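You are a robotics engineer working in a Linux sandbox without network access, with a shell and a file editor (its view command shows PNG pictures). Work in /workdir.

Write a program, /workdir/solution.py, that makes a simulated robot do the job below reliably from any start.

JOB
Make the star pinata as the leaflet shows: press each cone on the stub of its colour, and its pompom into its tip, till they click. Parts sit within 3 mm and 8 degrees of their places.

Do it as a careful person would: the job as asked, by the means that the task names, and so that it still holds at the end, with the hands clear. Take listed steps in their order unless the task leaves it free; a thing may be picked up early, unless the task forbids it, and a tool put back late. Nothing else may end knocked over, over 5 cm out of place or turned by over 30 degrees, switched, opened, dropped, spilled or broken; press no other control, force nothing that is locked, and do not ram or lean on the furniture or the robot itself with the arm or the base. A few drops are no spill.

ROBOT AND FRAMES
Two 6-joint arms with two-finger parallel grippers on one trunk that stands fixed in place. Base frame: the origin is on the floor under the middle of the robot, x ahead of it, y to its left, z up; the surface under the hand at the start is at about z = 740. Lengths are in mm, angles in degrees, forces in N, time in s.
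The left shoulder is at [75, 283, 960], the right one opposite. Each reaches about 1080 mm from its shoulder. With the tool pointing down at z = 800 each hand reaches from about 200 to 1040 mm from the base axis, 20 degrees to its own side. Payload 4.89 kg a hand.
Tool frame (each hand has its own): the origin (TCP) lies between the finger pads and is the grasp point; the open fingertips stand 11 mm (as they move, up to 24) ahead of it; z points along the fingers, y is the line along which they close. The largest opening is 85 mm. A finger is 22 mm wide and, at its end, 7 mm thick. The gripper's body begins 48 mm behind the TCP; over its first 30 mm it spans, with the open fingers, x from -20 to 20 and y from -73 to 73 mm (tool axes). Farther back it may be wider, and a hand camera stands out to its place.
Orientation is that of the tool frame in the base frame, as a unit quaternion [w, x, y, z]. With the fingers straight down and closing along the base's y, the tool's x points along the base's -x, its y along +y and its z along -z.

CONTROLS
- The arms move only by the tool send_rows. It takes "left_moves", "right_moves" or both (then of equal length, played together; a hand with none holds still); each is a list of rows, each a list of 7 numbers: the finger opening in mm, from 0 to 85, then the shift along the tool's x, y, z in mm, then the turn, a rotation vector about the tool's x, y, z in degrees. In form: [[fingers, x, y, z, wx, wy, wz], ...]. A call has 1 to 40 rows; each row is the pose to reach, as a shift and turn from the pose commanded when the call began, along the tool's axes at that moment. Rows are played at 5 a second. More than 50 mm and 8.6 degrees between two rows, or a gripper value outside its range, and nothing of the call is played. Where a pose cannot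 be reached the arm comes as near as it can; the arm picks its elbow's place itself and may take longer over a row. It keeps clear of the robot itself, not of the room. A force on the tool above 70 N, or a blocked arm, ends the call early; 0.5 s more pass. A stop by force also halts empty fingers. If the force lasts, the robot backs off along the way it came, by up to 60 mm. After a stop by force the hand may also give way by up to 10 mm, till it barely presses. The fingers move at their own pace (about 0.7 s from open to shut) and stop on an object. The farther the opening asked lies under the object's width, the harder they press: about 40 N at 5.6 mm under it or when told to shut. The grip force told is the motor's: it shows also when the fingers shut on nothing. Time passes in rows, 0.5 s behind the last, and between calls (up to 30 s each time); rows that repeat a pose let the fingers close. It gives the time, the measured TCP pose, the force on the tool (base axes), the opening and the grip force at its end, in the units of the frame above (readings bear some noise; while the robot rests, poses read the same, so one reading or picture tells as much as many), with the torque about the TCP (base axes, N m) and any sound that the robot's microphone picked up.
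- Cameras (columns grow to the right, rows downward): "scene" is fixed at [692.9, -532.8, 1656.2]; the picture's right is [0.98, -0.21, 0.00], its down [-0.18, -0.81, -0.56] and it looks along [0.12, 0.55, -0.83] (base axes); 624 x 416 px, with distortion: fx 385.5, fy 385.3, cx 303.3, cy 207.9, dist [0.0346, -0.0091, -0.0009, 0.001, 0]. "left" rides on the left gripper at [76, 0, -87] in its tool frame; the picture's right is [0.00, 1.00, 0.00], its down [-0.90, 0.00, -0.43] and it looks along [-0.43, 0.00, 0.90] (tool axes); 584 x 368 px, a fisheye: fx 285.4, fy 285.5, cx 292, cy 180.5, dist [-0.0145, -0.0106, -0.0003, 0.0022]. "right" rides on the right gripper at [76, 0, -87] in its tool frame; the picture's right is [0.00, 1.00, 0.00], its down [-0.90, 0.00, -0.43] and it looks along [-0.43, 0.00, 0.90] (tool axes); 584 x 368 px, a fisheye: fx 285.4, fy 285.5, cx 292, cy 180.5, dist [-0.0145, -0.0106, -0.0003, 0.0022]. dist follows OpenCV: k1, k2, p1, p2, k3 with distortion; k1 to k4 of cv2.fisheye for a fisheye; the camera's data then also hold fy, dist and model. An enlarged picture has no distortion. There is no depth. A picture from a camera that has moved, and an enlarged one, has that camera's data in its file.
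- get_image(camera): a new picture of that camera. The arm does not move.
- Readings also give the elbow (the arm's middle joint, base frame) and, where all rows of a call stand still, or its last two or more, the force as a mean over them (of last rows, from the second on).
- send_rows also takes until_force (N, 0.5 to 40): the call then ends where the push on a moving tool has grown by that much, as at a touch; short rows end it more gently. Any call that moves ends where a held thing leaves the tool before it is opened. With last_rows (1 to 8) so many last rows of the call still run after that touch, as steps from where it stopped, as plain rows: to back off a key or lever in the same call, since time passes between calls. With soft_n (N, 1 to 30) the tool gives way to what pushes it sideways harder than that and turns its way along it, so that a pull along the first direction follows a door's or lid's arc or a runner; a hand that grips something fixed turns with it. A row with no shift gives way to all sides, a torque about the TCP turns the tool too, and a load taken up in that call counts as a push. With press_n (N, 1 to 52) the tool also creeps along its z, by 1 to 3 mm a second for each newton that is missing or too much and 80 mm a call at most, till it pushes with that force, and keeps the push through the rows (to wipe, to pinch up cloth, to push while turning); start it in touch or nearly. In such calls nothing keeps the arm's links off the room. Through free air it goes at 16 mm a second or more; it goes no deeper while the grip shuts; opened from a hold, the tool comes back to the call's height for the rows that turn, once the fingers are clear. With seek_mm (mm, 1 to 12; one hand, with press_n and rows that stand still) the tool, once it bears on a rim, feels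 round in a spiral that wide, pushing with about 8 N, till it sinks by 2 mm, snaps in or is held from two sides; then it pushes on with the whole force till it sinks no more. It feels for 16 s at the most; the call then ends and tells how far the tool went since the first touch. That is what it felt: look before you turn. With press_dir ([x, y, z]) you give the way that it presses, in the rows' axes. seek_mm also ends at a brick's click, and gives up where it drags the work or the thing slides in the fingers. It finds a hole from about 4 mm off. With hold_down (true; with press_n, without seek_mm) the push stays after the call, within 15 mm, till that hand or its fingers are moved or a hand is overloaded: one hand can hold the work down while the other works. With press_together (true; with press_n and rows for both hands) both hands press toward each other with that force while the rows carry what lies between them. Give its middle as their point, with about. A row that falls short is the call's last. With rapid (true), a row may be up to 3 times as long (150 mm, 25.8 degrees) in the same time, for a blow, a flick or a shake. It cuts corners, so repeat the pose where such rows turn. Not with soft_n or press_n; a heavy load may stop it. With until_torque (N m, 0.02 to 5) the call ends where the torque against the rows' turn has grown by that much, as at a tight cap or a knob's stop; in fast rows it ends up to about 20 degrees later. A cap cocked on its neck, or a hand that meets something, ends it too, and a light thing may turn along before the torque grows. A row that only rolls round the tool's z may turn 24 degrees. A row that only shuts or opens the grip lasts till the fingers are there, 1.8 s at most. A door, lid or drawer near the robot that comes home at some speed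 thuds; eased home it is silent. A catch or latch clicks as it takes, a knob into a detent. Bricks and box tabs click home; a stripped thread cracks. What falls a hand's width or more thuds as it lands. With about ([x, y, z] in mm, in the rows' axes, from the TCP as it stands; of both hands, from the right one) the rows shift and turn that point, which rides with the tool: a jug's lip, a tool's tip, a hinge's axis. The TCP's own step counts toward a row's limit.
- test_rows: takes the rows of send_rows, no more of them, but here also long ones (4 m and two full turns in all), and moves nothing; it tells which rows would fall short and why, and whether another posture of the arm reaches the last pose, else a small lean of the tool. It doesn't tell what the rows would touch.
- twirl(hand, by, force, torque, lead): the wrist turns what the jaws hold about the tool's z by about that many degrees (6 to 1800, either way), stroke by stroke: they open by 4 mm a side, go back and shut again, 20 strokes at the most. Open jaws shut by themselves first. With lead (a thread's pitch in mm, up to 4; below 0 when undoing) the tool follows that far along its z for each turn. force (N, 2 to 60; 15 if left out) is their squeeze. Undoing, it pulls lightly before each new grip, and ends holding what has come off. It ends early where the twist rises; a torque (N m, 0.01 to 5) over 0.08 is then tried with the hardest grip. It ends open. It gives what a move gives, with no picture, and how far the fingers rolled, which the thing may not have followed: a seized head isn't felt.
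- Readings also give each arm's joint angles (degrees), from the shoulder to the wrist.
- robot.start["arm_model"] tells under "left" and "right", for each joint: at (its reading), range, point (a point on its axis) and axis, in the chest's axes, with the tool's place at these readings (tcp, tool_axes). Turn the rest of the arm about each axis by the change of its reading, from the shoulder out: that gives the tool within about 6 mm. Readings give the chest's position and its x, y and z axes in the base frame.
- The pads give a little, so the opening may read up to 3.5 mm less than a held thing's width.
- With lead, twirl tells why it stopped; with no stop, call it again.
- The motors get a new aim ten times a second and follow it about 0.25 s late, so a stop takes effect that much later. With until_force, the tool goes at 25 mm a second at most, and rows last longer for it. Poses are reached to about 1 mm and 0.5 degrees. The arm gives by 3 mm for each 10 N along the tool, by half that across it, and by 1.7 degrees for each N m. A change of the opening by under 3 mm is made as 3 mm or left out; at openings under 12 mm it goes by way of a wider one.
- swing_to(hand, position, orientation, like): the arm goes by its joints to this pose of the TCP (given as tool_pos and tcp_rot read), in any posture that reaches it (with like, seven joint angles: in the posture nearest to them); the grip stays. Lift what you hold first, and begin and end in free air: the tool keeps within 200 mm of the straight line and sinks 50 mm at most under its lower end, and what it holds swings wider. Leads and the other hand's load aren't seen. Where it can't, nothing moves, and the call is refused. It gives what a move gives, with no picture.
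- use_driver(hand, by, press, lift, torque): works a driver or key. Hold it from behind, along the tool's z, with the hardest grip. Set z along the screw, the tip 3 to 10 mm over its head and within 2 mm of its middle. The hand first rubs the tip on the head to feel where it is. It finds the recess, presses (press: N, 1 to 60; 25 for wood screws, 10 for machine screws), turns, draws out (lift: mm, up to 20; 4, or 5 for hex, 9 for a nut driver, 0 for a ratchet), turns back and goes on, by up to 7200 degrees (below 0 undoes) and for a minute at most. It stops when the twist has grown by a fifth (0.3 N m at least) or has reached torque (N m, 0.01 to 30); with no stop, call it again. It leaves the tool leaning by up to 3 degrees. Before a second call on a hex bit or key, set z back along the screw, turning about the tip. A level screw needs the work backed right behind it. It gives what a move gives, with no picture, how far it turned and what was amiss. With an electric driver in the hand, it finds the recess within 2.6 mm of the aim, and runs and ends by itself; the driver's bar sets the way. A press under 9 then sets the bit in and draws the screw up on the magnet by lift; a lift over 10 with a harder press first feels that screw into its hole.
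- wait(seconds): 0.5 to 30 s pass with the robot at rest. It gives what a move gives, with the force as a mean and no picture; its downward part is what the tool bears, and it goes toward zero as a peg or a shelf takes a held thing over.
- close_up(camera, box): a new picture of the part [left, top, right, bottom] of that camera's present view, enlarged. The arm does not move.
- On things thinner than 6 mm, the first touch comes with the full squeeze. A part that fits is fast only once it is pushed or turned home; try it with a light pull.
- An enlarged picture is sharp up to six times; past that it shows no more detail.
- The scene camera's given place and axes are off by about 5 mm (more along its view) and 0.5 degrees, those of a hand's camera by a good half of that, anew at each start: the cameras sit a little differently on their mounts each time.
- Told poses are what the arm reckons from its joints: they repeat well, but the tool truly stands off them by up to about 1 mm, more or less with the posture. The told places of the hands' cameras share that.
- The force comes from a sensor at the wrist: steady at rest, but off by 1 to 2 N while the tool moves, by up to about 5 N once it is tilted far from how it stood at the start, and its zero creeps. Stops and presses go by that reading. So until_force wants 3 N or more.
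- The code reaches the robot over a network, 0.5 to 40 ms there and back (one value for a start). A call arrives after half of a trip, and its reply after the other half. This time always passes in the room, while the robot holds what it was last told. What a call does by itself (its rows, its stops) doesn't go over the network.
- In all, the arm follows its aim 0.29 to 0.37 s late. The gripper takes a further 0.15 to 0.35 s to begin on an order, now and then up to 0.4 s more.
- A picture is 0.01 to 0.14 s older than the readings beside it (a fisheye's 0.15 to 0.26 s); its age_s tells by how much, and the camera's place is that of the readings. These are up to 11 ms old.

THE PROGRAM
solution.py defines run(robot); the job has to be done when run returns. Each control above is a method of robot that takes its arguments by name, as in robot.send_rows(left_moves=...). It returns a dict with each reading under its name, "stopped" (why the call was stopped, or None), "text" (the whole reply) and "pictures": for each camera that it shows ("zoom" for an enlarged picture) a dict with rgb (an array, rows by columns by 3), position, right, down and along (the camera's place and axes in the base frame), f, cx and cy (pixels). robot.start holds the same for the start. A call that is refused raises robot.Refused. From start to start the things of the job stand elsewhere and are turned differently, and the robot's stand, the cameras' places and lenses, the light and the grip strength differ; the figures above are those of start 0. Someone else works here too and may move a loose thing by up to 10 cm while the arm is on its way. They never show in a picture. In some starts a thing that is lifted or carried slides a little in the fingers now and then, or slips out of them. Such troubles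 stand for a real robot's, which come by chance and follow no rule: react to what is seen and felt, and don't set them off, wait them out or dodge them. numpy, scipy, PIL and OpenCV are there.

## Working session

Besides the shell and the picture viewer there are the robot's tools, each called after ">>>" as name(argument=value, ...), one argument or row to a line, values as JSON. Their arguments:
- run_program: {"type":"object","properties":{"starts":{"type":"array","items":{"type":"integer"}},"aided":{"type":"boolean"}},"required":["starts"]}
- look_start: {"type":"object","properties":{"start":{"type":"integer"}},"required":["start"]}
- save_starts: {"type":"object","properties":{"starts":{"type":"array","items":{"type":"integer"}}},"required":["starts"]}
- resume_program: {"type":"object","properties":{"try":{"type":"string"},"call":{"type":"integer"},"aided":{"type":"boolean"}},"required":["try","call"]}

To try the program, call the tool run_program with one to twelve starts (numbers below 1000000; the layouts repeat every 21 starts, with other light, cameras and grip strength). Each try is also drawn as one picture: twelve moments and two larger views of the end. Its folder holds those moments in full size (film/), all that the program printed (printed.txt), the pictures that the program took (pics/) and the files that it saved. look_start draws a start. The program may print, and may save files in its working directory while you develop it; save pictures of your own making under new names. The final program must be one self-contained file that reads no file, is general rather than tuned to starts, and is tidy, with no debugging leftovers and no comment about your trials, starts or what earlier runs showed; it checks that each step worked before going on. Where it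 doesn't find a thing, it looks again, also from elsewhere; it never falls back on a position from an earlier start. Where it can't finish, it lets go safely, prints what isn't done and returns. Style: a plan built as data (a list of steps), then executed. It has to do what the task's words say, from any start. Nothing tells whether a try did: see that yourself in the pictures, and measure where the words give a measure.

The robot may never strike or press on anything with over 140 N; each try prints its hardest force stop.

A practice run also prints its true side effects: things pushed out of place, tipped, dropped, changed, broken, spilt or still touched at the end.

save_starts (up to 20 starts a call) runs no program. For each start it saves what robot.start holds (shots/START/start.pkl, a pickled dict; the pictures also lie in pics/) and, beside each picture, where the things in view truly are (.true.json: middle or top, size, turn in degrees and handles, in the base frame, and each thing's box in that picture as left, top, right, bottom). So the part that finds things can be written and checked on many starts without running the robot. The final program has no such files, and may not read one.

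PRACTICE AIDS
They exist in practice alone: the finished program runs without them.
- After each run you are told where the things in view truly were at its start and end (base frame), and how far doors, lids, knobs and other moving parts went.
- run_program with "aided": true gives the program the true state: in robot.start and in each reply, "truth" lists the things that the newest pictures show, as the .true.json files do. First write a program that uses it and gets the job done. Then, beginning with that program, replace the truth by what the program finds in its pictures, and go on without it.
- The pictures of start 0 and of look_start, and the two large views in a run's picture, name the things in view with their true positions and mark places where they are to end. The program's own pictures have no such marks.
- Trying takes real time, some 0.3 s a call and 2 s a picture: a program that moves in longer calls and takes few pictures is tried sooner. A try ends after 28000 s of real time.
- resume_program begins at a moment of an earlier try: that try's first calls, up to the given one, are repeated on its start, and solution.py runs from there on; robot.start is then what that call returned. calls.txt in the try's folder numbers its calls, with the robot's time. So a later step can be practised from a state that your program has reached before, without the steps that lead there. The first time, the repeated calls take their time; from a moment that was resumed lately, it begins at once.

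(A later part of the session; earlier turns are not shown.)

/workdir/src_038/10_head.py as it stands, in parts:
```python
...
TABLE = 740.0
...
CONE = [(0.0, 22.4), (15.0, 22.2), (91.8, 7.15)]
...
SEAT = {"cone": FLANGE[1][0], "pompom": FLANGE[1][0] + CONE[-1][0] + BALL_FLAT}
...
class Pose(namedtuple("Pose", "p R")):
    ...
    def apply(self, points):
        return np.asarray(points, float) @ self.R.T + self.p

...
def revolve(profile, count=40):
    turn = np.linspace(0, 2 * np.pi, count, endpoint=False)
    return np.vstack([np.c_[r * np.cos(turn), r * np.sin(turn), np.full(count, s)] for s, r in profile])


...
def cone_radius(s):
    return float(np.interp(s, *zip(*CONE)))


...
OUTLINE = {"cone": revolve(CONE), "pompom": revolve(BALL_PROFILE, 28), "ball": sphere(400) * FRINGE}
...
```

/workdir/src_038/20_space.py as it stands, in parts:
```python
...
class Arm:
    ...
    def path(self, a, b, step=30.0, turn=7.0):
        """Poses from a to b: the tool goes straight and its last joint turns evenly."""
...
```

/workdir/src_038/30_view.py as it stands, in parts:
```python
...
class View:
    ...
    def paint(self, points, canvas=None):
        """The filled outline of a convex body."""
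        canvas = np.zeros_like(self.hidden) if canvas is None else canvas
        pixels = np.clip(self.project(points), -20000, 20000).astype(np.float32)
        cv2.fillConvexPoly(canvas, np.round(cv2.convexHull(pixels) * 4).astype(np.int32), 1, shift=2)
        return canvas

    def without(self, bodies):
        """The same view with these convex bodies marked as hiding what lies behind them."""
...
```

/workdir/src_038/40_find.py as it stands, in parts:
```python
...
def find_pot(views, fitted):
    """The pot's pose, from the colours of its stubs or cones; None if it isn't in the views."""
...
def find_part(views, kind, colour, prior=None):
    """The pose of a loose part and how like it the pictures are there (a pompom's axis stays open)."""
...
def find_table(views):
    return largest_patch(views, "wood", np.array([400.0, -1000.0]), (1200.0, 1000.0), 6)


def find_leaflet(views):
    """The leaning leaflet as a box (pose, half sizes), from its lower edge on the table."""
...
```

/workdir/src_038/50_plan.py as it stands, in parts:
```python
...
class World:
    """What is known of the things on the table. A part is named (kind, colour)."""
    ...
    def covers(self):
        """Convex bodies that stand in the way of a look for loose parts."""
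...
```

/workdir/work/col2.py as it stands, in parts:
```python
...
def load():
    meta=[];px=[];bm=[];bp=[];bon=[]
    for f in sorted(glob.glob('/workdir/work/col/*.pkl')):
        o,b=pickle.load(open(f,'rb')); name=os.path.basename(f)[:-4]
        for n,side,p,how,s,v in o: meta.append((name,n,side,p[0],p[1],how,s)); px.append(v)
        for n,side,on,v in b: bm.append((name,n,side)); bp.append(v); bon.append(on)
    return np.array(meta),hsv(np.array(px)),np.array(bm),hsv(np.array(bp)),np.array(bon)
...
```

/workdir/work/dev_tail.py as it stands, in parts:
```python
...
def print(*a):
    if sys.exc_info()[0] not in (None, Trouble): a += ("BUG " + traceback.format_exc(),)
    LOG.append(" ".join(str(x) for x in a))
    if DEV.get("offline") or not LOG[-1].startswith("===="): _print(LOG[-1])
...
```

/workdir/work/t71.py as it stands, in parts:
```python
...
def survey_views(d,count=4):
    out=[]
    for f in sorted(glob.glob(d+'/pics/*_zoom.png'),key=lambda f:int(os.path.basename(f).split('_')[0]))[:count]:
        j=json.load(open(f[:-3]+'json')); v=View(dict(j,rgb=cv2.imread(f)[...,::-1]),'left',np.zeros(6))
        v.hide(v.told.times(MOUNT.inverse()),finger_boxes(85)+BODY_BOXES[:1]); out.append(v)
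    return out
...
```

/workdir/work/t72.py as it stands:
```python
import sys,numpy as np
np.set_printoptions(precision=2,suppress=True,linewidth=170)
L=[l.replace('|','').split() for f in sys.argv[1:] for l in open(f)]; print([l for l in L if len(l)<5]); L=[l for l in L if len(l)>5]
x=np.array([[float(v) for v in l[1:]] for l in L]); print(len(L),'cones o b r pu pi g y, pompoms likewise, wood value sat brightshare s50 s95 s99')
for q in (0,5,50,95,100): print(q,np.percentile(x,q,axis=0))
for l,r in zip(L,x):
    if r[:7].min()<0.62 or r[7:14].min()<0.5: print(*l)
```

```bash
cd /workdir && cat src/20_space.py
```

```text
# ------------------------------------------------------------------ free space

class Solids:
    """Obstacles as tapered rods, balls and boxes, standing on the table."""

    def __init__(self, floor=TABLE):
        self.floor = floor
        self.rods, self.balls, self.boxes = [], [], []

    def add_profile(self, pose, profile):
        for (s0, r0), (s1, r1) in zip(profile, profile[1:]):
            self.rods.append(np.r_[pose.p + s0 * pose.z, pose.z, s1 - s0, r0, r1])

    def add_part(self, kind, pose):
        if kind == "cone":
            self.add_profile(pose, CONE)
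        else:
            self.balls.append(np.r_[pose.p, BALL])
            self.add_profile(pose, [(-PEG_END, PEG_RADIUS), (0.0, PEG_RADIUS)])

    def add_pot(self, pose, fitted):
        self.balls.append(np.r_[pose.p, POT_RADIUS])
        self.add_profile(pose, [(-POT_HEIGHT, POT_RADIUS), (8 - POT_HEIGHT, POT_RADIUS), (-50.0, 22.0)])
        for colour in COLOURS:
            stub = pose.times(stub_pose(colour))
            self.add_profile(stub, FLANGE)
            if ("cone", colour) not in fitted:
                self.add_profile(stub, PLUG)
        for kind, colour in fitted:
            self.add_part(kind, pose.times(stub_pose(colour, SEAT[kind])))

    def distance(self, points):
        """Distance of each point from the nearest solid (negative inside)."""
        least = points[:, 2] - self.floor
        square = (points ** 2).sum(1)[:, None]
        if self.rods:
            rod = np.array(self.rods)
            base, axis, length, r0, r1 = rod[:, :3], rod[:, 3:6], rod[:, 6], rod[:, 7], rod[:, 8]
            s = points @ axis.T - (base * axis).sum(1)
            off = np.sqrt(np.maximum(square - 2 * points @ base.T + (base ** 2).sum(1) - s * s, 0))
            slope = (r1 - r0) / length
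            side = (off - r0 - slope * np.clip(s, 0, length)) / np.hypot(1, slope)
            end = np.maximum(-s, s - length)
            gap = np.where((side > 0) & (end > 0), np.hypot(side, end), np.maximum(side, end))
            least = np.minimum(least, gap.min(1))
        if self.balls:
            ball = np.array(self.balls)
            far = np.sqrt(np.maximum(square - 2 * points @ ball[:, :3].T + (ball[:, :3] ** 2).sum(1), 0))
            least = np.minimum(least, (far - ball[:, 3]).min(1))
        for pose, half in self.boxes:
            q = np.abs((points - pose.p) @ pose.R) - half
            least = np.minimum(least, np.linalg.norm(np.maximum(q, 0), axis=1) + np.minimum(q.max(1), 0))
        return least

    def clearance(self, balls):
        """The least gap between the solids and balls given as rows (x, y, z, radius)."""
        group = np.arange(len(balls)) // 12  # only groups whose first ball is near enough are measured in full
        lead = balls[::12]
        near = self.distance(lead[:, :3])
        offset = balls[:, :3] - lead[group, :3]
        close = balls[near[group] - np.sqrt((offset * offset).sum(1)) - balls[:, 3] <= (near - lead[:, 3]).min() + 1e-6]
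        return float((self.distance(close[:, :3]) - close[:, 3]).min())


def fingertip(gap):
    """How far the fingertips stand ahead of the tool's origin."""
    return float(np.interp(gap, [0, 25, 40, 50, 65, 85], [24.6, 24.5, 23.2, 21.6, 18.3, 11.5]))


def finger_boxes(gap):
    """The fingers' boxes in the tool frame, as (low corner, high corner, point spacing)."""
    tip, g = fingertip(gap), gap / 2
    one = [((-11, g, tip - 38), (11, g + 7, tip), 3.7),
           ((-9, g + 7, tip - 38), (9, g + 13.5, tip - 6), 8),
           ((-19, g - 1, tip - 58), (19, g + 14, tip - 38), 11),
           ((-14, g + 14, tip - 62), (14, g + 34, tip - 42), 11),
           ((-19, g + 10, -92), (19, 67 + gap / 14, tip - 62), 16)]
    return one + [((lo[0], -hi[1], lo[2]), (hi[0], -lo[1], hi[2]), step) for lo, hi, step in one]


BODY_BOXES = [((-20, -42, -102), (20, 42, -47), 14),
              ((-55, -19, -121), (-30, 19, -82), 14),
              ((64, -21, -116), (99, 21, -81), 14),
              ((36, -10, -126), (70, 10, -104), 20)]
EYE = np.array([76.0, 0.0, -99.0])  # the way from the pads to the hand's camera
_hand_balls = {}


def hand_balls(gap):
    """The hand's surface in the tool frame; all but the pads keep a few mm more room."""
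    gap = round(gap)
    if gap not in _hand_balls:
        rows = [[0, 0, -back, 41] for back in range(140, 240, 20)]
        rows += [[*point, 4] for point in revolve([(-102, 37.5), (-118, 37.5)], 16)]
        for lo, hi, step in finger_boxes(gap) + BODY_BOXES:
            ticks = [np.linspace(a, b, math.ceil((b - a) / step) + 1) for a, b in zip(lo, hi)]
            grid = np.array(list(itertools.product(*ticks)))
            skin = grid[(np.isclose(grid, lo) | np.isclose(grid, hi)).any(1)]
            rows += [[*point, 0 if step < 10 else step / 4] for point in skin]
        _hand_balls[gap] = np.array(rows, float)
    return _hand_balls[gap]


# The hand in a few large balls, as the other arm has to reckon with it.
HAND_BULK = np.array([[0, y, z, r] for y, z, r in [(0, 0, 26), (-35, 0, 26), (35, 0, 26), (-45, -40, 36), (45, -40, 36),
                                                   (-45, -80, 36), (45, -80, 36), (0, -60, 36), (0, -110, 56),
                                                   (0, -160, 44), (0, -200, 44)]] + [[80, 0, -98, 32]], float)


def placed(balls, pose):
    return np.c_[pose.apply(balls[:, :3]), balls[:, 3]]


def part_balls(kind):
    """A part's shape as balls in its own frame."""
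    if kind == "cone":
        return np.c_[revolve([(s, cone_radius(s)) for s in np.linspace(0, CONE[-1][0], 9)], 12), np.zeros(108)]
    return np.array([[0, 0, 0, BALL]] + [[0, 0, -s, PEG_RADIUS] for s in (15, 19, 22, 25)], float)


# ------------------------------------------------------------------ arms

def eased(count):
    """Shares of a way, at most 1 / count apart, that begin and end slowly."""
    pace = np.ones(count) if count < 3 else np.r_[0.3, 0.7, np.ones(count - 2), 0.7, 0.3]
    return np.cumsum(pace) / pace.sum()


class Arm:
    """Closed-form kinematics of one arm, measured from the model that the robot gives."""

    LIMITS = np.array([[-120, 120], [-70, 104], [15, 156], [-55, 262], [22, 158], [-168, 168]], float)
    # Balls along the links: shares of the corners that links() lists, and radii.
    SPACING = np.array([np.roll([1 - t, t] + [0] * 7, first) for first, count in ((0, 7), (2, 8), (4, 4), (6, 4), (8, 1))
                        for t in np.linspace(0, 1, count)])
    RADII = np.array([68.0] * 7 + [49.0] * 16 + [56.0])

    def __init__(self, start, side):
        model = start["arm_model"][side]
        chest = np.array(start["chest position"], float)
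        point = np.array(model["point"], float) + chest
        axis = np.array(model["axis"], float)
        self.side = 1.0 if side == "left" else -1.0
        self.base = point[0]
        self.upper = norm(cross(point[3] - point[1], axis[1]))
        self.fore = norm(cross(point[4] - point[3], axis[1]))
        self.upper_offset = (point[1] - point[0]) @ axis[1]
        self.elbow_offset = (point[3] - point[0]) @ axis[1]
        self.offset = (point[5] - point[0]) @ axis[1]
        self.wrist = abs((point[6] - point[5]) @ axis[5])
        self.tool = abs((np.array(model["tcp"]) + chest - point[5]) @ np.array(model["tool_axes"][2]))

    def plane(self, p, z):
        """The last wrist joint, the arm plane's azimuth and normal, and the middle wrist axis."""
        last = p - self.tool * z
        d = last - self.base
        azimuth = azimuth_of(d) - math.degrees(math.asin(self.offset / max(math.hypot(d[0], d[1]), 200.0)))
        across = heading(azimuth + 90)
        return last, azimuth, across, unit(cross(z, across))

    def roll(self, pose):
        link = self.plane(pose.p, pose.z)[3]
        return math.degrees(math.atan2(link @ pose.R[:, 1], -link @ pose.R[:, 0]))

    def rolled(self, p, z, roll):
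        """The tool pose at p along z with the last joint at the given angle."""
        return Pose(p, frame(z, spin(z * roll) @ -self.plane(p, z)[3]))

    def joints(self, pose):
        """The joint angles at a tool pose, or None if the arm is too short or too long for it."""
        last, azimuth, across, link = self.plane(pose.p, pose.z)
        ahead, middle = heading(azimuth), last - self.wrist * link - self.base
        x, h = middle @ ahead, middle[2]
        c = (x * x + h * h - self.upper ** 2 - self.fore ** 2) / (2 * self.upper * self.fore)
        if abs(c) > 1 or norm((last - self.base)[:2]) < 220:
            return None
        bend = math.acos(c)
        lift = math.atan2(x, h) - math.atan2(self.fore * math.sin(bend), self.upper + self.fore * c)
        pitch = (math.degrees(lift + bend + math.atan2(link[2], link @ ahead)) + 76) % 360 - 76
        roll = math.atan2(link @ pose.R[:, 1], -link @ pose.R[:, 0])
        return np.array([azimuth, math.degrees(lift), math.degrees(bend), pitch, angle(pose.z, across), math.degrees(roll)])

    def reaches(self, pose, slack=0.0):
        joints = self.joints(pose)
        return joints is not None and bool((np.abs(joints - np.clip(joints, *self.LIMITS.T)) <= slack).all())

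    def strain(self, pose):
        """How near the joints are to their limits: 0 when well inside, 1 for each that is at one."""
        joints = self.joints(pose)
        return float(np.clip(1 - np.abs(joints[:, None] - self.LIMITS).min(1) / 12, 0, 1).sum())

    def links(self, pose, margin=0.0):
        """The upper arm, the forearm and the wrist as balls."""
        last, azimuth, across, link = self.plane(pose.p, pose.z)
        joints, middle = self.joints(pose), last - self.wrist * link
        shoulder = self.base + self.upper_offset * across
        upper = self.upper * heading(azimuth, 30 if joints is None else 90 - joints[1])
        first = middle + (self.elbow_offset - self.offset) * across
        corners = np.array([shoulder + upper / 3, shoulder + upper, self.base + self.elbow_offset * across + upper, first,
                            first + 20 * self.side * across, middle, middle - 20 * link, last, last - 52 * pose.z])
        return np.c_[self.SPACING @ corners, self.RADII + margin]

    def path(self, a, b, step=30.0, turn=7.0):
        """Poses from a to b: the tool goes straight and its last joint turns evenly."""
        tilt, roll_a, roll_b = swing(a.z, b.z), self.roll(a), self.roll(b)

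        def at(t):
            return self.rolled(a.p + t * (b.p - a.p), spin(tilt * t) @ a.z, roll_a + t * (roll_b - roll_a))

        probe = [at(t) for t in np.linspace(0, 1, 7)]
        fastest = 6 * max(norm(spin_of(u.R.T @ v.R)) for u, v in zip(probe, probe[1:]))
        count = max(1, math.ceil(max(norm(b.p - a.p) / step, fastest / turn)))
        return at, count


class Hand:
    """One hand: its readings, its moves and its camera."""

    def __init__(self, rig, side):
        self.rig, self.side = rig, side
        self.arm = Arm(rig.robot.start, side)
        self.opening = min(85.0, self.gap)
        self.lens = rig.robot.start["pictures"][side]
        self.mount = self.pose.inverse().times(camera_pose(self.lens))
        self.mount_error = np.zeros(6)
        self.load = None  # the held part and its pose in the tool frame
        self.way_back = []  # the poses that the hand last came by, latest first

    def reading(self, name):
        return self.rig.state[f"{self.side}_{name}"]

    @property
    def pose(self):
        w, x, y, z = self.reading("tcp_rot")
        return Pose(np.array(self.reading("tool_pos"), float), Rotation.from_quat([x, y, z, w]).as_matrix())

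    @property
    def gap(self):
        return float(self.reading("finger_gap"))

    @property
    def force(self):
        return np.array(self.reading("force"), float)

    def balls(self, pose, gap, load=None):
        """Hand, arm and load as balls with the tool at a pose within reach."""
        rows = [placed(hand_balls(gap), pose), self.arm.links(pose)]
        if load:
            (kind, _), held = load
            rows.append(placed(part_balls(kind), pose.times(held)))
        return np.vstack(rows)

    def bulk(self, pose):
        """Hand and arm as the other arm has to reckon with them."""
        return list(placed(HAND_BULK, pose)) + list(self.arm.links(pose, 17.0))

    def keeps_off(self, pose, others, room=8.0):
        """Whether this arm, with its tool at a pose, leaves room for the other arm at those poses."""
        solids, other = Solids(-math.inf), self.rig.other(self)
        solids.balls = self.bulk(pose)
        return all(solids.clearance(other.balls(each, other.gap)) > room for each in others)

    def play(self, poses, **options):
        """Sends the poses as rows; tells whether all were played."""
        for first in range(0, len(poses), 40):
            back = self.pose.inverse()
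            steps = [back.times(pose) for pose in poses[first:first + 40]]
            rows = [[float(v) for v in (self.opening, *step.p, *spin_of(step.R))] for step in steps]
            if self.rig.call("send_rows", **{self.side + "_moves": rows}, **options)["stopped"]:
                return False
        return True

    def move(self, *goals, step=42.0, turn=7.5, settle=1, **options):
        """Goes straight from pose to pose, easing in and out; tells whether nothing stopped it."""
        poses = []
        for start, goal in zip((self.pose,) + goals, goals):
            at, count = self.arm.path(start, goal, step, turn)
            poses += map(at, eased(count) if step > 8 else np.arange(1, count + 1) / count)
        while poses:
            # A call's rows stay well under half a turn from its start.
            turned = [norm(spin_of(self.pose.R.T @ pose.R)) > 150 for pose in poses[:38]] + [True]
            batch, poses = poses[:turned.index(True)], poses[turned.index(True):]
            if not self.play(batch + batch[-1:] * settle, **options):
                return False
            if norm(self.pose.p - batch[-1].p) > 25:
                raise Trouble(f"the {self.side} arm fell short")
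        return True

    @property
    def grips(self):
        """Whether something keeps the fingers from the opening asked."""
        return self.gap - self.opening > 1.5

    def set_gap(self, opening):
        self.opening = max(0.0, float(opening))
        self.play([self.pose] * 2)

    def firm_up(self):
        """Tightens a grip that is slack; tells whether the fingers hold something."""
        if self.gap - self.opening < 2.2:
            self.set_gap(self.opening - 3)
        return self.grips

    def aim(self, target, direction, distance, x_hint, above=6.0):
        """The tool pose whose camera sees the target from that direction, clear of the fingers."""
        sight = frame(-unit(direction), x_hint)
        ray = self.mount.R @ np.array([0, -math.sin(math.radians(above)), math.cos(math.radians(above))])
        R = sight @ frame(ray, np.array([1.0, 0, 0])).T
        return Pose(target + distance * unit(direction) - R @ self.mount.p, R)

    def look(self, target=None, half=None):
        """An enlarged picture of the ball about the target, or of the whole middle of the view."""
        height, width = self.lens["rgb"].shape[:2]
        if target is None:
            u, v, size = self.lens["cx"], height / 2, height / 2
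        else:
            ray = self.pose.times(self.mount).inverse().apply(target)
            u, v = self.lens["f"] * math.radians(angle(ray, UP)) * unit(ray[:2]) + [self.lens["cx"], self.lens["cy"]]
            size = np.clip(self.lens["f"] * half / norm(ray), 30, height / 2)
        u, v = np.clip(u, size, width - size), np.clip(v, size, height - size)
        box = [int(u - size), int(v - size), int(u + size), int(v + size)]
        picture = self.rig.call("close_up", camera=self.side, box=box)["pictures"]["zoom"]
        view = View(picture, self.side, self.mount_error)
        for hand in self.rig.hands.values():
            view.hide(hand.pose, finger_boxes(hand.gap) + BODY_BOXES[:1 if hand is self else 4])
        return view


class Rig:
    """The robot, its latest readings and what its microphone has picked up."""

    def __init__(self, robot):
        self.robot, self.state, self.clicks = robot, dict(robot.start), 0
        self.hands = {side: Hand(self, side) for side in ("left", "right")}

    def call(self, name, **arguments):
        try:
            reply = getattr(self.robot, name)(**arguments)
        except self.robot.Refused as refusal:
            raise Trouble(f"{name} was refused: {refusal}") from refusal
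        self.state.update(reply)
        heard = " ".join(line for line in reply["text"].splitlines() if line.startswith("heard"))
        self.clicks += "snap" in heard or "click" in heard
        return reply

    def nudge(self, shifts):
        """Shifts the aims of the hands together."""
        shares = np.linspace(0, 1, math.ceil(max(map(norm, shifts.values())) / 4 + 1e-6) + 1)[1:]
        moves = {hand.side + "_moves": [[hand.opening, *map(float, share * shift @ hand.pose.R), 0, 0, 0]
                                        for share in (*shares, 1)] for hand, shift in shifts.items()}
        self.call("send_rows", **moves)

    def other(self, hand):
        return self.hands["right" if hand.side == "left" else "left"]
```

```bash
cd /workdir && ls runs/039_start420012 runs/039_start420012/film && cat runs/039_start420012/printed.txt | head -30 && grep -n "" runs/039_start420012/calls.txt | sed -n 125,175p | cut -c1-260
```

```text
runs/039_start420012:
calls.txt
film
film.png
pics
printed.txt
solution.py

runs/039_start420012/film:
00_0s.png
01_30s.png
02_65s.png
03_94s.png
04_131s.png
05_166s.png
06_225s.png
07_282s.png
08_380s.png
09_494s.png
10_698s.png
11_836s.png
fit cone green: the green cone slipped out of the fingers
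fit cone green: the green cone is not in sight
fit cone green: the green cone is not in sight
fit cone green: the green cone is not in sight
fit cone green: the green cone is not in sight
fit cone green: the green cone is not in sight
fit cone green: the green cone is not in sight
fit cone green: the green cone is not in sight
Not done: fit cone green, fit cone red, fit cone purple, fit cone pink, fit cone yellow, station pompom, fit pompom orange, fit pompom blue, fit pompom red, fit pompom purple, fit pompom pink, fit pompom green, fit pompom yellow, inspect
125:125 269.6 s send_rows
126:126 272.5 s send_rows
127:127 275.8 s send_rows
128:128 275.8 s close_up
129:129 278.8 s send_rows
130:130 278.8 s close_up
131:131 282.2 s send_rows
132:132 282.2 s close_up
133:133 285.2 s send_rows
134:134 285.2 s close_up
135:135 292.4 s send_rows
136:136 292.4 s close_up
137:137 294.9 s send_rows
138:138 294.9 s close_up
139:139 297.1 s send_rows
140:140 299.6 s send_rows
141:141 299.6 s close_up
142:142 302.2 s send_rows
143:143 302.2 s close_up
144:144 312.6 s send_rows
145:145 316.4 s send_rows
146:146 316.4 s close_up
147:147 320.8 s send_rows
148:148 320.8 s close_up
149:149 324.5 s send_rows
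150:150 324.5 s close_up
151:151 328.9 s send_rows
152:152 328.9 s close_up
153:153 360.9 s send_rows
154:154 360.9 s close_up
155:155 363.9 s send_rows
156:156 363.9 s close_up
157:157 367.7 s send_rows
158:158 367.7 s close_up
159:159 370.7 s send_rows
160:160 370.7 s close_up
161:161 377.7 s send_rows
162:162 377.7 s close_up
163:163 380.3 s send_rows
164:164 380.3 s close_up
165:165 382.4 s send_rows
166:166 384.9 s send_rows
167:167 384.9 s close_up
168:168 387.5 s send_rows
169:169 387.5 s close_up
170:170 397.8 s send_rows
171:171 401.5 s send_rows
172:172 401.5 s close_up
173:173 405.9 s send_rows
174:174 405.9 s close_up
175:175 409.7 s send_rows
```

```bash
cd /workdir && sed -n 100,126p runs/039_start420012/calls.txt; grep -n "take (cone, green)" -A8 runs/040_start420012/log.txt | cut -c1-220; sed -n '/^def find_table/,/^def /p' src/40_find.py
```

```text
100 218.8 s send_rows
101 220.1 s send_rows
102 221.2 s send_rows
103 222.9 s send_rows
104 224.8 s send_rows
105 224.8 s close_up
106 229.0 s send_rows
107 235.1 s send_rows
108 235.1 s close_up
109 237.9 s send_rows
110 239.6 s send_rows
111 244.3 s send_rows
112 244.3 s close_up
113 246.2 s send_rows
114 247.3 s send_rows
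115 251.0 s send_rows
116 254.2 s send_rows
117 254.2 s close_up
118 257.2 s send_rows
119 257.2 s close_up
120 258.6 s send_rows
121 261.3 s send_rows
122 262.8 s send_rows
123 264.9 s send_rows
124 268.5 s send_rows
125 269.6 s send_rows
126 272.5 s send_rows
244:  take (cone, green) left Grasp(cost 0.8 <[662.3 605.8 769.4] z az 49.1 tilt 165.0 x az -130.9> open 54 direct True)
245-    #120 t257 L 10 rows {'until_force': 5} -> [662.2 605.6 769.5] F[-0.4 -0.1  0.9] gap 54.4/0 of 53.7
246-    #121 t258 L 2 rows  -> [662.2 605.6 769.5] F[-0.6 -0.1  0.7] gap 38.9/14 of 35.4
247-    #122 t260 L 6 rows  -> [662.1 605.8 809.5] F[-0.1  0.  -0.7] gap 38.9/13 of 35.4
248-set_on (cone, green) left
249-  #123 t266 L 25 rows  -> [733.7 141.6 894.5] F[-0.2  1.1 -0.4] gap 38.4/14 of 35.4
250-  watch left <[736.7 113.9 881.6] z az 127.8 tilt 157.9 x az 101.4>
251-    #124 t270 R 16 rows  -> [624.9  58.6 964.5] F[-0.3  0.9  0.1] gap 80.4/0 of 80.0
252-  #125 close_up left
def find_table(views):
    return largest_patch(views, "wood", np.array([400.0, -1000.0]), (1200.0, 1000.0), 6)


def find_leaflet(views):
```

View /workdir/runs/039_start420012/film/06_225s.png

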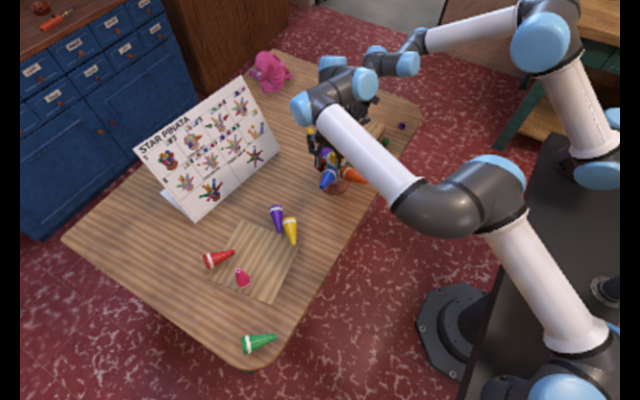

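```bash
cd /workdir && cat > work/t73.py <<'EOF'
import sys; A=sys.argv[1:]; sys.argv=sys.argv[:1]
exec(open('/workdir/work/t71.py').read())
out={}
for d in sorted(glob.glob('/workdir/runs/0[34][0-9]_start*'))[int(A[0])::2]:
    vs=survey_views(d); W=World(); W.pot=find_pot(vs,[])
    if W.pot is None: continue
    W.leaflet=find_leaflet(vs); vs=[v.without(W.covers()) for v in vs]; poses={}
    for c in ('orange','yellow','red'):
        rest=vs
        for k in SEAT:
            s,p=find_part(rest,k,c)
            if p: rest=[v.without([p.apply(1.15*OUTLINE[k])]) for v in vs]; poses[k,c]=p
    table=find_table(vs)
    H={n:np.zeros((50,50)) for n in ('orange','wood')}
    for v in vs:
        h,s,val=cv2.split(cv2.cvtColor(cv2.GaussianBlur(v.rgb,(0,0),.8),cv2.COLOR_RGB2HSV))
        ok=(np.abs(h-24)<13)&(v.hidden==0)
        o=np.zeros_like(v.hidden); allp=np.zeros_like(v.hidden)
        for (k,c),p in poses.items():
            if c=='orange': v.paint(p.apply(revolve([(22,cone_radius(22)),CONE[-1]]) if k=='cone' else OUTLINE[k]),o)
            v.paint(p.apply(OUTLINE[k]),allp)
        t=v.paint(np.c_[table.reshape(-1,2),np.full(len(table),TABLE)])
        o=cv2.erode(o,np.ones((5,5)))>0; w=(cv2.dilate(allp,np.ones((15,15)))==0)&(t>0)
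        for n,m in (('orange',o),('wood',w)): H[n]+=np.histogram2d(val[m&ok],s[m&ok],50,[[0,1.0001],[0,1.0001]])[0]
    out[os.path.basename(d)]=H
pickle.dump(out,open(f'/workdir/work/hist{A[0]}.pkl','wb'))
EOF
(timeout 560 python work/t73.py 0 & timeout 560 python work/t73.py 1; wait); ls -la work/hist*.pkl
```

```text
-rw-r--r-- 1 agent agent 2085163 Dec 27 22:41 work/hist0.pkl
-rw-r--r-- 1 agent agent 2004968 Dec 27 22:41 work/hist1.pkl
```

```bash
cd /workdir && cat > work/t74.py <<'EOF'
import pickle,numpy as np
np.set_printoptions(precision=2,suppress=True,linewidth=200)
D={**pickle.load(open('work/hist0.pkl','rb')),**pickle.load(open('work/hist1.pkl','rb'))}
c=(np.arange(50)+.5)/50
def pct(h,q):
    return c[np.searchsorted(np.cumsum(h),h.sum()*q/100)] if h.sum()>60 else np.nan
rows=[]
for n,H in D.items():
    o,w=H['orange'],H['wood']
    miss=o[:,:32].sum()/o.sum()
    rows.append((miss,n,H))
for miss,n,H in sorted(rows,key=lambda r:-r[0])[:14]:
    o,w=H['orange'],H['wood']
    print(n,'miss %.2f'%miss,'wood val %.2f sat %.2f'%(pct(w.sum(1),50),pct(w.sum(0),50)))
    for lo,hi in ((30,40),(40,44),(44,46),(46,48),(48,50)):
        print('   v %.2f-%.2f'%(lo/50,hi/50),'orange share %.2f'%(o[lo:hi].sum()/o.sum()),np.array([pct(o[lo:hi].sum(0),q) for q in (5,25,50)]),'wood share %.2f'%(w[lo:hi].sum()/w.sum()),np.array([pct(w[lo:hi].sum(0),q) for q in (50,95,99)]))
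print('wood above rule, worst runs')
for v0,s0 in ((.88,.5),(.9,.52),(.92,.52),(.94,.5),(.94,.54),(.96,.5)):
    i,j=round(v0*50),round(s0*50)
    r=sorted(((H['wood'][i:,j:32].sum()/H['wood'].sum(),n) for n,H in D.items()),reverse=True)[:5]
    g=sorted(((H['orange'][:,:32].sum()-H['orange'][i:,j:32].sum())/H['orange'].sum() for H in D.values()),reverse=True)[:4]
    print(v0,s0,[('%.3f'%a,b[4:]) for a,b in r],np.array(g))
EOF
python work/t74.py
```

```text
040_start630014 miss 0.62 wood val 0.77 sat 0.41
   v 0.60-0.80 orange share 0.51 [0.37 0.41 0.45] wood share 0.60 [0.41 0.47 0.49]
   v 0.80-0.88 orange share 0.05 [0.71 0.77 0.79] wood share 0.23 [0.41 0.45 0.47]
   v 0.88-0.92 orange share 0.02 [nan nan nan] wood share 0.06 [0.41 0.45 0.47]
   v 0.92-0.96 orange share 0.03 [nan nan nan] wood share 0.04 [0.39 0.45 0.47]
   v 0.96-1.00 orange share 0.11 [0.49 0.55 0.59] wood share 0.04 [0.41 0.45 0.61]
039_start630014 miss 0.59 wood val 0.77 sat 0.41
   v 0.60-0.80 orange share 0.43 [0.37 0.39 0.45] wood share 0.60 [0.41 0.47 0.49]
   v 0.80-0.88 orange share 0.09 [0.71 0.77 0.79] wood share 0.23 [0.41 0.45 0.47]
   v 0.88-0.92 orange share 0.02 [nan nan nan] wood share 0.06 [0.41 0.45 0.47]
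   v 0.92-0.96 orange share 0.03 [nan nan nan] wood share 0.04 [0.39 0.45 0.47]
   v 0.96-1.00 orange share 0.12 [0.51 0.55 0.61] wood share 0.04 [0.41 0.45 0.61]
039_start840017 miss 0.35 wood val 0.73 sat 0.31
   v 0.60-0.80 orange share 0.15 [0.41 0.67 0.73] wood share 0.57 [0.33 0.37 0.39]
   v 0.80-0.88 orange share 0.21 [0.17 0.61 0.67] wood share 0.21 [0.31 0.37 0.39]
   v 0.88-0.92 orange share 0.08 [0.19 0.57 0.67] wood share 0.05 [0.29 0.35 0.37]
   v 0.92-0.96 orange share 0.11 [0.29 0.53 0.63] wood share 0.02 [0.27 0.33 0.35]
   v 0.96-1.00 orange share 0.36 [0.07 0.61 0.67] wood share 0.00 [0.27 0.33 0.35]
032_start15 miss 0.31 wood val 0.73 sat 0.35
   v 0.60-0.80 orange share 0.19 [0.65 0.71 0.73] wood share 0.77 [0.35 0.41 0.45]
   v 0.80-0.88 orange share 0.22 [0.49 0.65 0.69] wood share 0.14 [0.33 0.39 0.43]
   v 0.88-0.92 orange share 0.14 [0.37 0.49 0.69] wood share 0.01 [0.29 0.33 0.35]
   v 0.92-0.96 orange share 0.26 [0.31 0.63 0.67] wood share 0.00 [0.27 0.29 0.29]
   v 0.96-1.00 orange share 0.15 [0.25 0.43 0.53] wood share 0.00 [nan nan nan]
035_start82 miss 0.26 wood val 0.71 sat 0.29
   v 0.60-0.80 orange share 0.19 [0.67 0.71 0.75] wood share 0.53 [0.29 0.35 0.39]
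   v 0.80-0.88 orange share 0.22 [0.63 0.71 0.73] wood share 0.15 [0.25 0.33 0.37]
   v 0.88-0.92 orange share 0.14 [0.33 0.67 0.69] wood share 0.04 [0.25 0.29 0.33]
   v 0.92-0.96 orange share 0.05 [0.67 0.71 0.81] wood share 0.03 [0.23 0.29 0.31]
   v 0.96-1.00 orange share 0.38 [0.27 0.49 0.61] wood share 0.02 [0.23 0.27 0.29]
039_start210005 miss 0.26 wood val 0.81 sat 0.33
   v 0.60-0.80 orange share 0.04 [0.67 0.79 0.81] wood share 0.43 [0.35 0.41 0.45]
   v 0.80-0.88 orange share 0.04 [0.69 0.77 0.81] wood share 0.37 [0.33 0.41 0.43]
   v 0.88-0.92 orange share 0.04 [0.73 0.75 0.79] wood share 0.12 [0.33 0.39 0.41]
   v 0.92-0.96 orange share 0.07 [0.45 0.71 0.75] wood share 0.04 [0.33 0.41 0.41]
   v 0.96-1.00 orange share 0.80 [0.47 0.63 0.69] wood share 0.02 [0.27 0.33 0.35]
037_start82 miss 0.25 wood val 0.71 sat 0.29
   v 0.60-0.80 orange share 0.21 [0.67 0.71 0.75] wood share 0.53 [0.29 0.35 0.39]
   v 0.80-0.88 orange share 0.22 [0.63 0.71 0.73] wood share 0.15 [0.25 0.33 0.37]
   v 0.88-0.92 orange share 0.14 [0.35 0.67 0.69] wood share 0.04 [0.25 0.29 0.33]
   v 0.92-0.96 orange share 0.04 [0.59 0.71 0.79] wood share 0.03 [0.23 0.29 0.29]
   v 0.96-1.00 orange share 0.38 [0.27 0.49 0.61] wood share 0.01 [0.23 0.27 0.29]
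040_start21019 miss 0.23 wood val 0.63 sat 0.37
   v 0.60-0.80 orange share 0.26 [0.37 0.41 0.77] wood share 0.70 [0.37 0.43 0.45]
   v 0.80-0.88 orange share 0.30 [0.69 0.73 0.77] wood share 0.00 [0.31 0.33 0.33]
   v 0.88-0.92 orange share 0.26 [0.53 0.65 0.71] wood share 0.00 [nan nan nan]
   v 0.92-0.96 orange share 0.09 [0.43 0.65 0.71] wood share 0.00 [nan nan nan]
   v 0.96-1.00 orange share 0.01 [nan nan nan] wood share 0.00 [nan nan nan]
039_start21019 miss 0.23 wood val 0.63 sat 0.37
   v 0.60-0.80 orange share 0.26 [0.37 0.43 0.77] wood share 0.70 [0.37 0.43 0.45]
   v 0.80-0.88 orange share 0.33 [0.69 0.73 0.75] wood share 0.00 [0.31 0.33 0.33]
   v 0.88-0.92 orange share 0.26 [0.51 0.65 0.71] wood share 0.00 [nan nan nan]
   v 0.92-0.96 orange share 0.08 [0.43 0.63 0.73] wood share 0.00 [nan nan nan]
   v 0.96-1.00 orange share 0.01 [nan nan nan] wood share 0.00 [nan nan nan]
034_start34 miss 0.22 wood val 0.71 sat 0.37
   v 0.60-0.80 orange share 0.20 [0.67 0.73 0.75] wood share 0.80 [0.39 0.45 0.49]
   v 0.80-0.88 orange share 0.13 [0.55 0.73 0.73] wood share 0.10 [0.31 0.39 0.43]
   v 0.88-0.92 orange share 0.10 [0.47 0.67 0.71] wood share 0.02 [0.29 0.31 0.33]
   v 0.92-0.96 orange share 0.14 [0.37 0.63 0.69] wood share 0.00 [0.27 0.31 0.31]
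   v 0.96-1.00 orange share 0.39 [0.15 0.57 0.71] wood share 0.00 [nan nan nan]
039_start525013 miss 0.20 wood val 0.67 sat 0.37
   v 0.60-0.80 orange share 0.35 [0.33 0.67 0.75] wood share 0.67 [0.37 0.43 0.45]
   v 0.80-0.88 orange share 0.28 [0.27 0.73 0.75] wood share 0.05 [0.33 0.37 0.39]
   v 0.88-0.92 orange share 0.07 [0.53 0.67 0.71] wood share 0.00 [0.31 0.33 0.33]
   v 0.92-0.96 orange share 0.19 [0.57 0.67 0.73] wood share 0.00 [nan nan nan]
   v 0.96-1.00 orange share 0.05 [0.19 0.57 0.71] wood share 0.00 [nan nan nan]
037_start57 miss 0.19 wood val 0.59 sat 0.39
   v 0.60-0.80 orange share 0.31 [0.71 0.75 0.77] wood share 0.39 [0.39 0.43 0.45]
   v 0.80-0.88 orange share 0.22 [0.61 0.71 0.77] wood share 0.00 [nan nan nan]
   v 0.88-0.92 orange share 0.15 [0.57 0.63 0.69] wood share 0.00 [nan nan nan]
   v 0.92-0.96 orange share 0.11 [0.53 0.63 0.77] wood share 0.00 [nan nan nan]
   v 0.96-1.00 orange share 0.01 [nan nan nan] wood share 0.00 [nan nan nan]
038_start41 miss 0.19 wood val 0.75 sat 0.41
   v 0.60-0.80 orange share 0.00 [nan nan nan] wood share 0.65 [0.41 0.47 0.51]
   v 0.80-0.88 orange share 0.04 [0.71 0.77 0.79] wood share 0.19 [0.39 0.43 0.45]
   v 0.88-0.92 orange share 0.11 [0.73 0.75 0.77] wood share 0.06 [0.37 0.41 0.43]
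   v 0.92-0.96 orange share 0.15 [0.71 0.73 0.73] wood share 0.02 [0.35 0.41 0.43]
   v 0.96-1.00 orange share 0.70 [0.57 0.63 0.69] wood share 0.01 [0.33 0.35 0.35]
034_start59 miss 0.19 wood val 0.67 sat 0.41
   v 0.60-0.80 orange share 0.17 [0.39 0.75 0.79] wood share 0.76 [0.41 0.47 0.49]
   v 0.80-0.88 orange share 0.25 [0.15 0.69 0.77] wood share 0.06 [0.39 0.43 0.45]
   v 0.88-0.92 orange share 0.22 [0.21 0.73 0.81] wood share 0.01 [0.09 0.37 0.41]
   v 0.92-0.96 orange share 0.12 [0.19 0.69 0.73] wood share 0.01 [0.09 0.11 0.17]
   v 0.96-1.00 orange share 0.17 [0.15 0.69 0.77] wood share 0.00 [nan nan nan]
wood above rule, worst runs
0.88 0.5 [('0.001', 'start630014'), ('0.001', 'start630014'), ('0.000', 'start50'), ('0.000', 'start39'), ('0.000', 'start65')] [0.55 0.52 0.22 0.2 ]
0.9 0.52 [('0.001', 'start630014'), ('0.001', 'start630014'), ('0.000', 'start50'), ('0.000', 'start420012'), ('0.000', 'start21019')] [0.56 0.53 0.22 0.21]
0.92 0.52 [('0.001', 'start630014'), ('0.001', 'start630014'), ('0.000', 'start50'), ('0.000', 'start420012'), ('0.000', 'start21019')] [0.56 0.53 0.23 0.22]
0.94 0.5 [('0.001', 'start630014'), ('0.001', 'start630014'), ('0.000', 'start50'), ('0.000', 'start420012'), ('0.000', 'start21019')] [0.55 0.52 0.25 0.25]
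0.94 0.54 [('0.001', 'start630014'), ('0.000', 'start630014'), ('0.000', 'start50'), ('0.000', 'start420012'), ('0.000', 'start21019')] [0.57 0.54 0.27 0.25]
0.96 0.5 [('0.001', 'start630014'), ('0.001', 'start630014'), ('0.000', 'start420012'), ('0.000', 'start21019'), ('0.000', 'start945018')] [0.55 0.52 0.27 0.27]
```

```bash
cd /workdir && head -20 work/lib.py; cat work/sub.py; python work/t72.py work/sA.txt work/sB.txt; cat work/t65.py; echo ----; cat work/t66.py
```

```text
import pickle,sys,time,glob
_src=''.join(open(f).read() for f in sorted(glob.glob('/workdir/src/*.py')))
exec(compile(_src,'solution','exec'))
D=pickle.load(open('/workdir/runs/011_start0/data.pkl','rb'))
ERR={'left':np.zeros(6),'right':np.zeros(6)}
def mk(s):
    v=View(s['pic'],s['side'],ERR[s['side']])
    for side,(pose,gap) in s['poses'].items():
        v.hide(Pose(*pose),finger_boxes(gap)+BODY_BOXES[:1 if side==s['side'] else 4])
    return v
def draw(v,bodies,col=(255,255,255)):
    im=(v.rgb[...,::-1]*255).astype(np.uint8).copy()
    im[v.hidden>0]//=2
    for pts in bodies:
        h=cv2.convexHull(np.clip(v.project(pts),-1e4,1e4).astype(np.float32))
        cv2.polylines(im,[np.round(h*8).astype(np.int32)],True,col,1,cv2.LINE_AA,3)
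    return im
def sheet(ims,cols,name='/workdir/work/t.png',size=None):
    if size: ims=[cv2.resize(i,(size,size),interpolation=cv2.INTER_AREA) for i in ims]
    ims=list(ims)
def sub(path, old, new):
    path='/workdir/src/'+{'h':'10_head','s':'20_space','v':'30_view','f':'40_find','p':'50_plan','w':'60_work'}[path]+'.py'
    s=open(path).read(); assert s.count(old)==1,(path,old,s.count(old)); open(path,'w').write(s.replace(old,new))
[['/workdir/runs/036_start49', 'nopot']]
102 cones o b r pu pi g y, pompoms likewise, wood value sat brightshare s50 s95 s99
0 [0.36 0.74 0.67 0.7  0.59 0.71 0.67 0.34 0.62 0.59 0.52 0.61 0.57 0.65 0.51 0.28 0.   0.   0.   0.  ]
5 [0.66 0.76 0.74 0.75 0.74 0.79 0.72 0.61 0.66 0.7  0.54 0.68 0.65 0.7  0.55 0.31 0.   0.   0.   0.  ]
50 [0.82 0.88 0.87 0.85 0.9  0.93 0.87 0.8  0.81 0.85 0.74 0.8  0.82 0.83 0.63 0.4  0.   0.   0.   0.  ]
95 [0.92 0.93 0.94 0.9  0.94 0.96 0.94 0.91 0.9  0.94 0.83 0.9  0.92 0.93 0.74 0.46 0.16 0.39 0.46 0.62]
100 [0.94 0.94 0.95 0.92 0.95 0.97 0.95 0.92 0.92 0.96 0.85 0.93 0.94 0.95 0.8  0.49 0.28 0.49 0.6  0.64]
035_start82 0.58 0.87 0.92 0.86 0.59 0.80 0.80 0.75 0.85 0.85 0.73 0.77 0.79 0.72 0.70 0.29 0.15 0.24 0.30 0.49
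040_start630014 0.36 0.88 0.83 0.72 0.89 0.92 0.70 0.34 0.88 0.90 0.54 0.85 0.94 0.75 0.76 0.41 0.20 0.40 0.45 0.50
032_start15 0.60 0.94 0.73 0.88 0.88 0.90 0.87 0.73 0.82 0.80 0.70 0.84 0.81 0.75 0.71 0.35 0.04 0.31 0.40 0.61
037_start82 0.59 0.87 0.92 0.87 0.61 0.81 0.80 0.76 0.86 0.84 0.72 0.75 0.78 0.70 0.70 0.28 0.15 0.24 0.30 0.49
039_start630014 0.36 0.88 0.84 0.71 0.89 0.91 0.70 0.34 0.89 0.91 0.55 0.86 0.92 0.74 0.76 0.41 0.20 0.40 0.45 0.50
exec(open('/workdir/work/replay.py').read())
out=[]
for name in sys.argv[2:]:
    R=Run(name)
    for k,n,note in R.notes:
        if k!='measure' or note['load'][0][0]!='pompom': continue
        part,load=note['load']; t=R.truth(n+1,part[1]+' pompom')
        if not t or n+1 not in R.pic: continue
        views=[R.view(n),R.view(n+1)]; tool=R.hand(views[0].side,n)[0]
        t0=time.time(); poses=find_held(views,part,tool.times(load),tool,upright(note['pot']),note['fitted'])
        row=dict(name=name,n=n,colour=part[1],tilt=t['tilt'],centre=t['centre'],pose=poses and (poses[0].p,poses[0].z),pot=poses and poses[1].p,hsv=[])
        if poses:
            for v in views:
                spine=poses[0].p-np.outer(np.linspace(BALL_FLAT+4,PEG_END-2.5,7),poses[0].z)
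                sight=(spine-v.camera.p); sight/=np.linalg.norm(sight,axis=1,keepdims=True)
                clear=np.linalg.norm(np.cross(spine-poses[0].p,sight),axis=1)>FRINGE+1
                ok=v.sees(spine)&clear
                hsv=cv2.cvtColor(v.sample(cv2.GaussianBlur(v.rgb,(0,0),.8),v.project(spine)[None]),cv2.COLOR_RGB2HSV)[0]
                row['hsv'].append(np.c_[hsv,v.sample(v.mask['white'],v.project(spine))][ok])
        out.append(row)
pickle.dump(out,open(sys.argv[1],'wb'))
----
import pickle,sys,numpy as np
np.set_printoptions(precision=2,suppress=True,linewidth=170)
rows=sum([pickle.load(open(f,'rb')) for f in sys.argv[1:]],[])
print(len(rows),'unseen',sum(not r['pose'] for r in rows))
rows=[r for r in rows if r['pose']]
for r in rows:
    p,z=r['pose']; r['et']=np.degrees(np.arccos(z[2]))-r['tilt']; r['ep']=p-6.1*z-r['centre']
et=np.abs([r['et'] for r in rows]); ep=np.array([r['ep'] for r in rows]); ep=np.linalg.norm(ep-np.median(ep,0),axis=1)
print('tilt err pct',np.percentile(et,[50,90,95,99]),'>4:',(et>4).sum(),'>7:',(et>7).sum(),' pos',np.percentile(ep,[50,90,95,99]),'>2.5',(ep>2.5).sum())
for r,a,b in zip(rows,et,ep):
    if a>5 or b>3: print(r['name'],r['n'],r['colour'],'%.1f %.1f'%(r['et'],b),'white',[h[:,3].mean().round(2) if len(h) else None for h in r['hsv']])
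for k in (0,1):
    h=np.vstack([r['hsv'][k] for r,a,b in zip(rows,et,ep) if a<3 and b<2]); h[:,0]=(h[:,0]+150)%360-150
    print(k,len(h)); print(np.percentile(h[:,:3],[0.5,2,5,50,95,98,99.5],axis=0).T,'white',h[:,3].mean())
```

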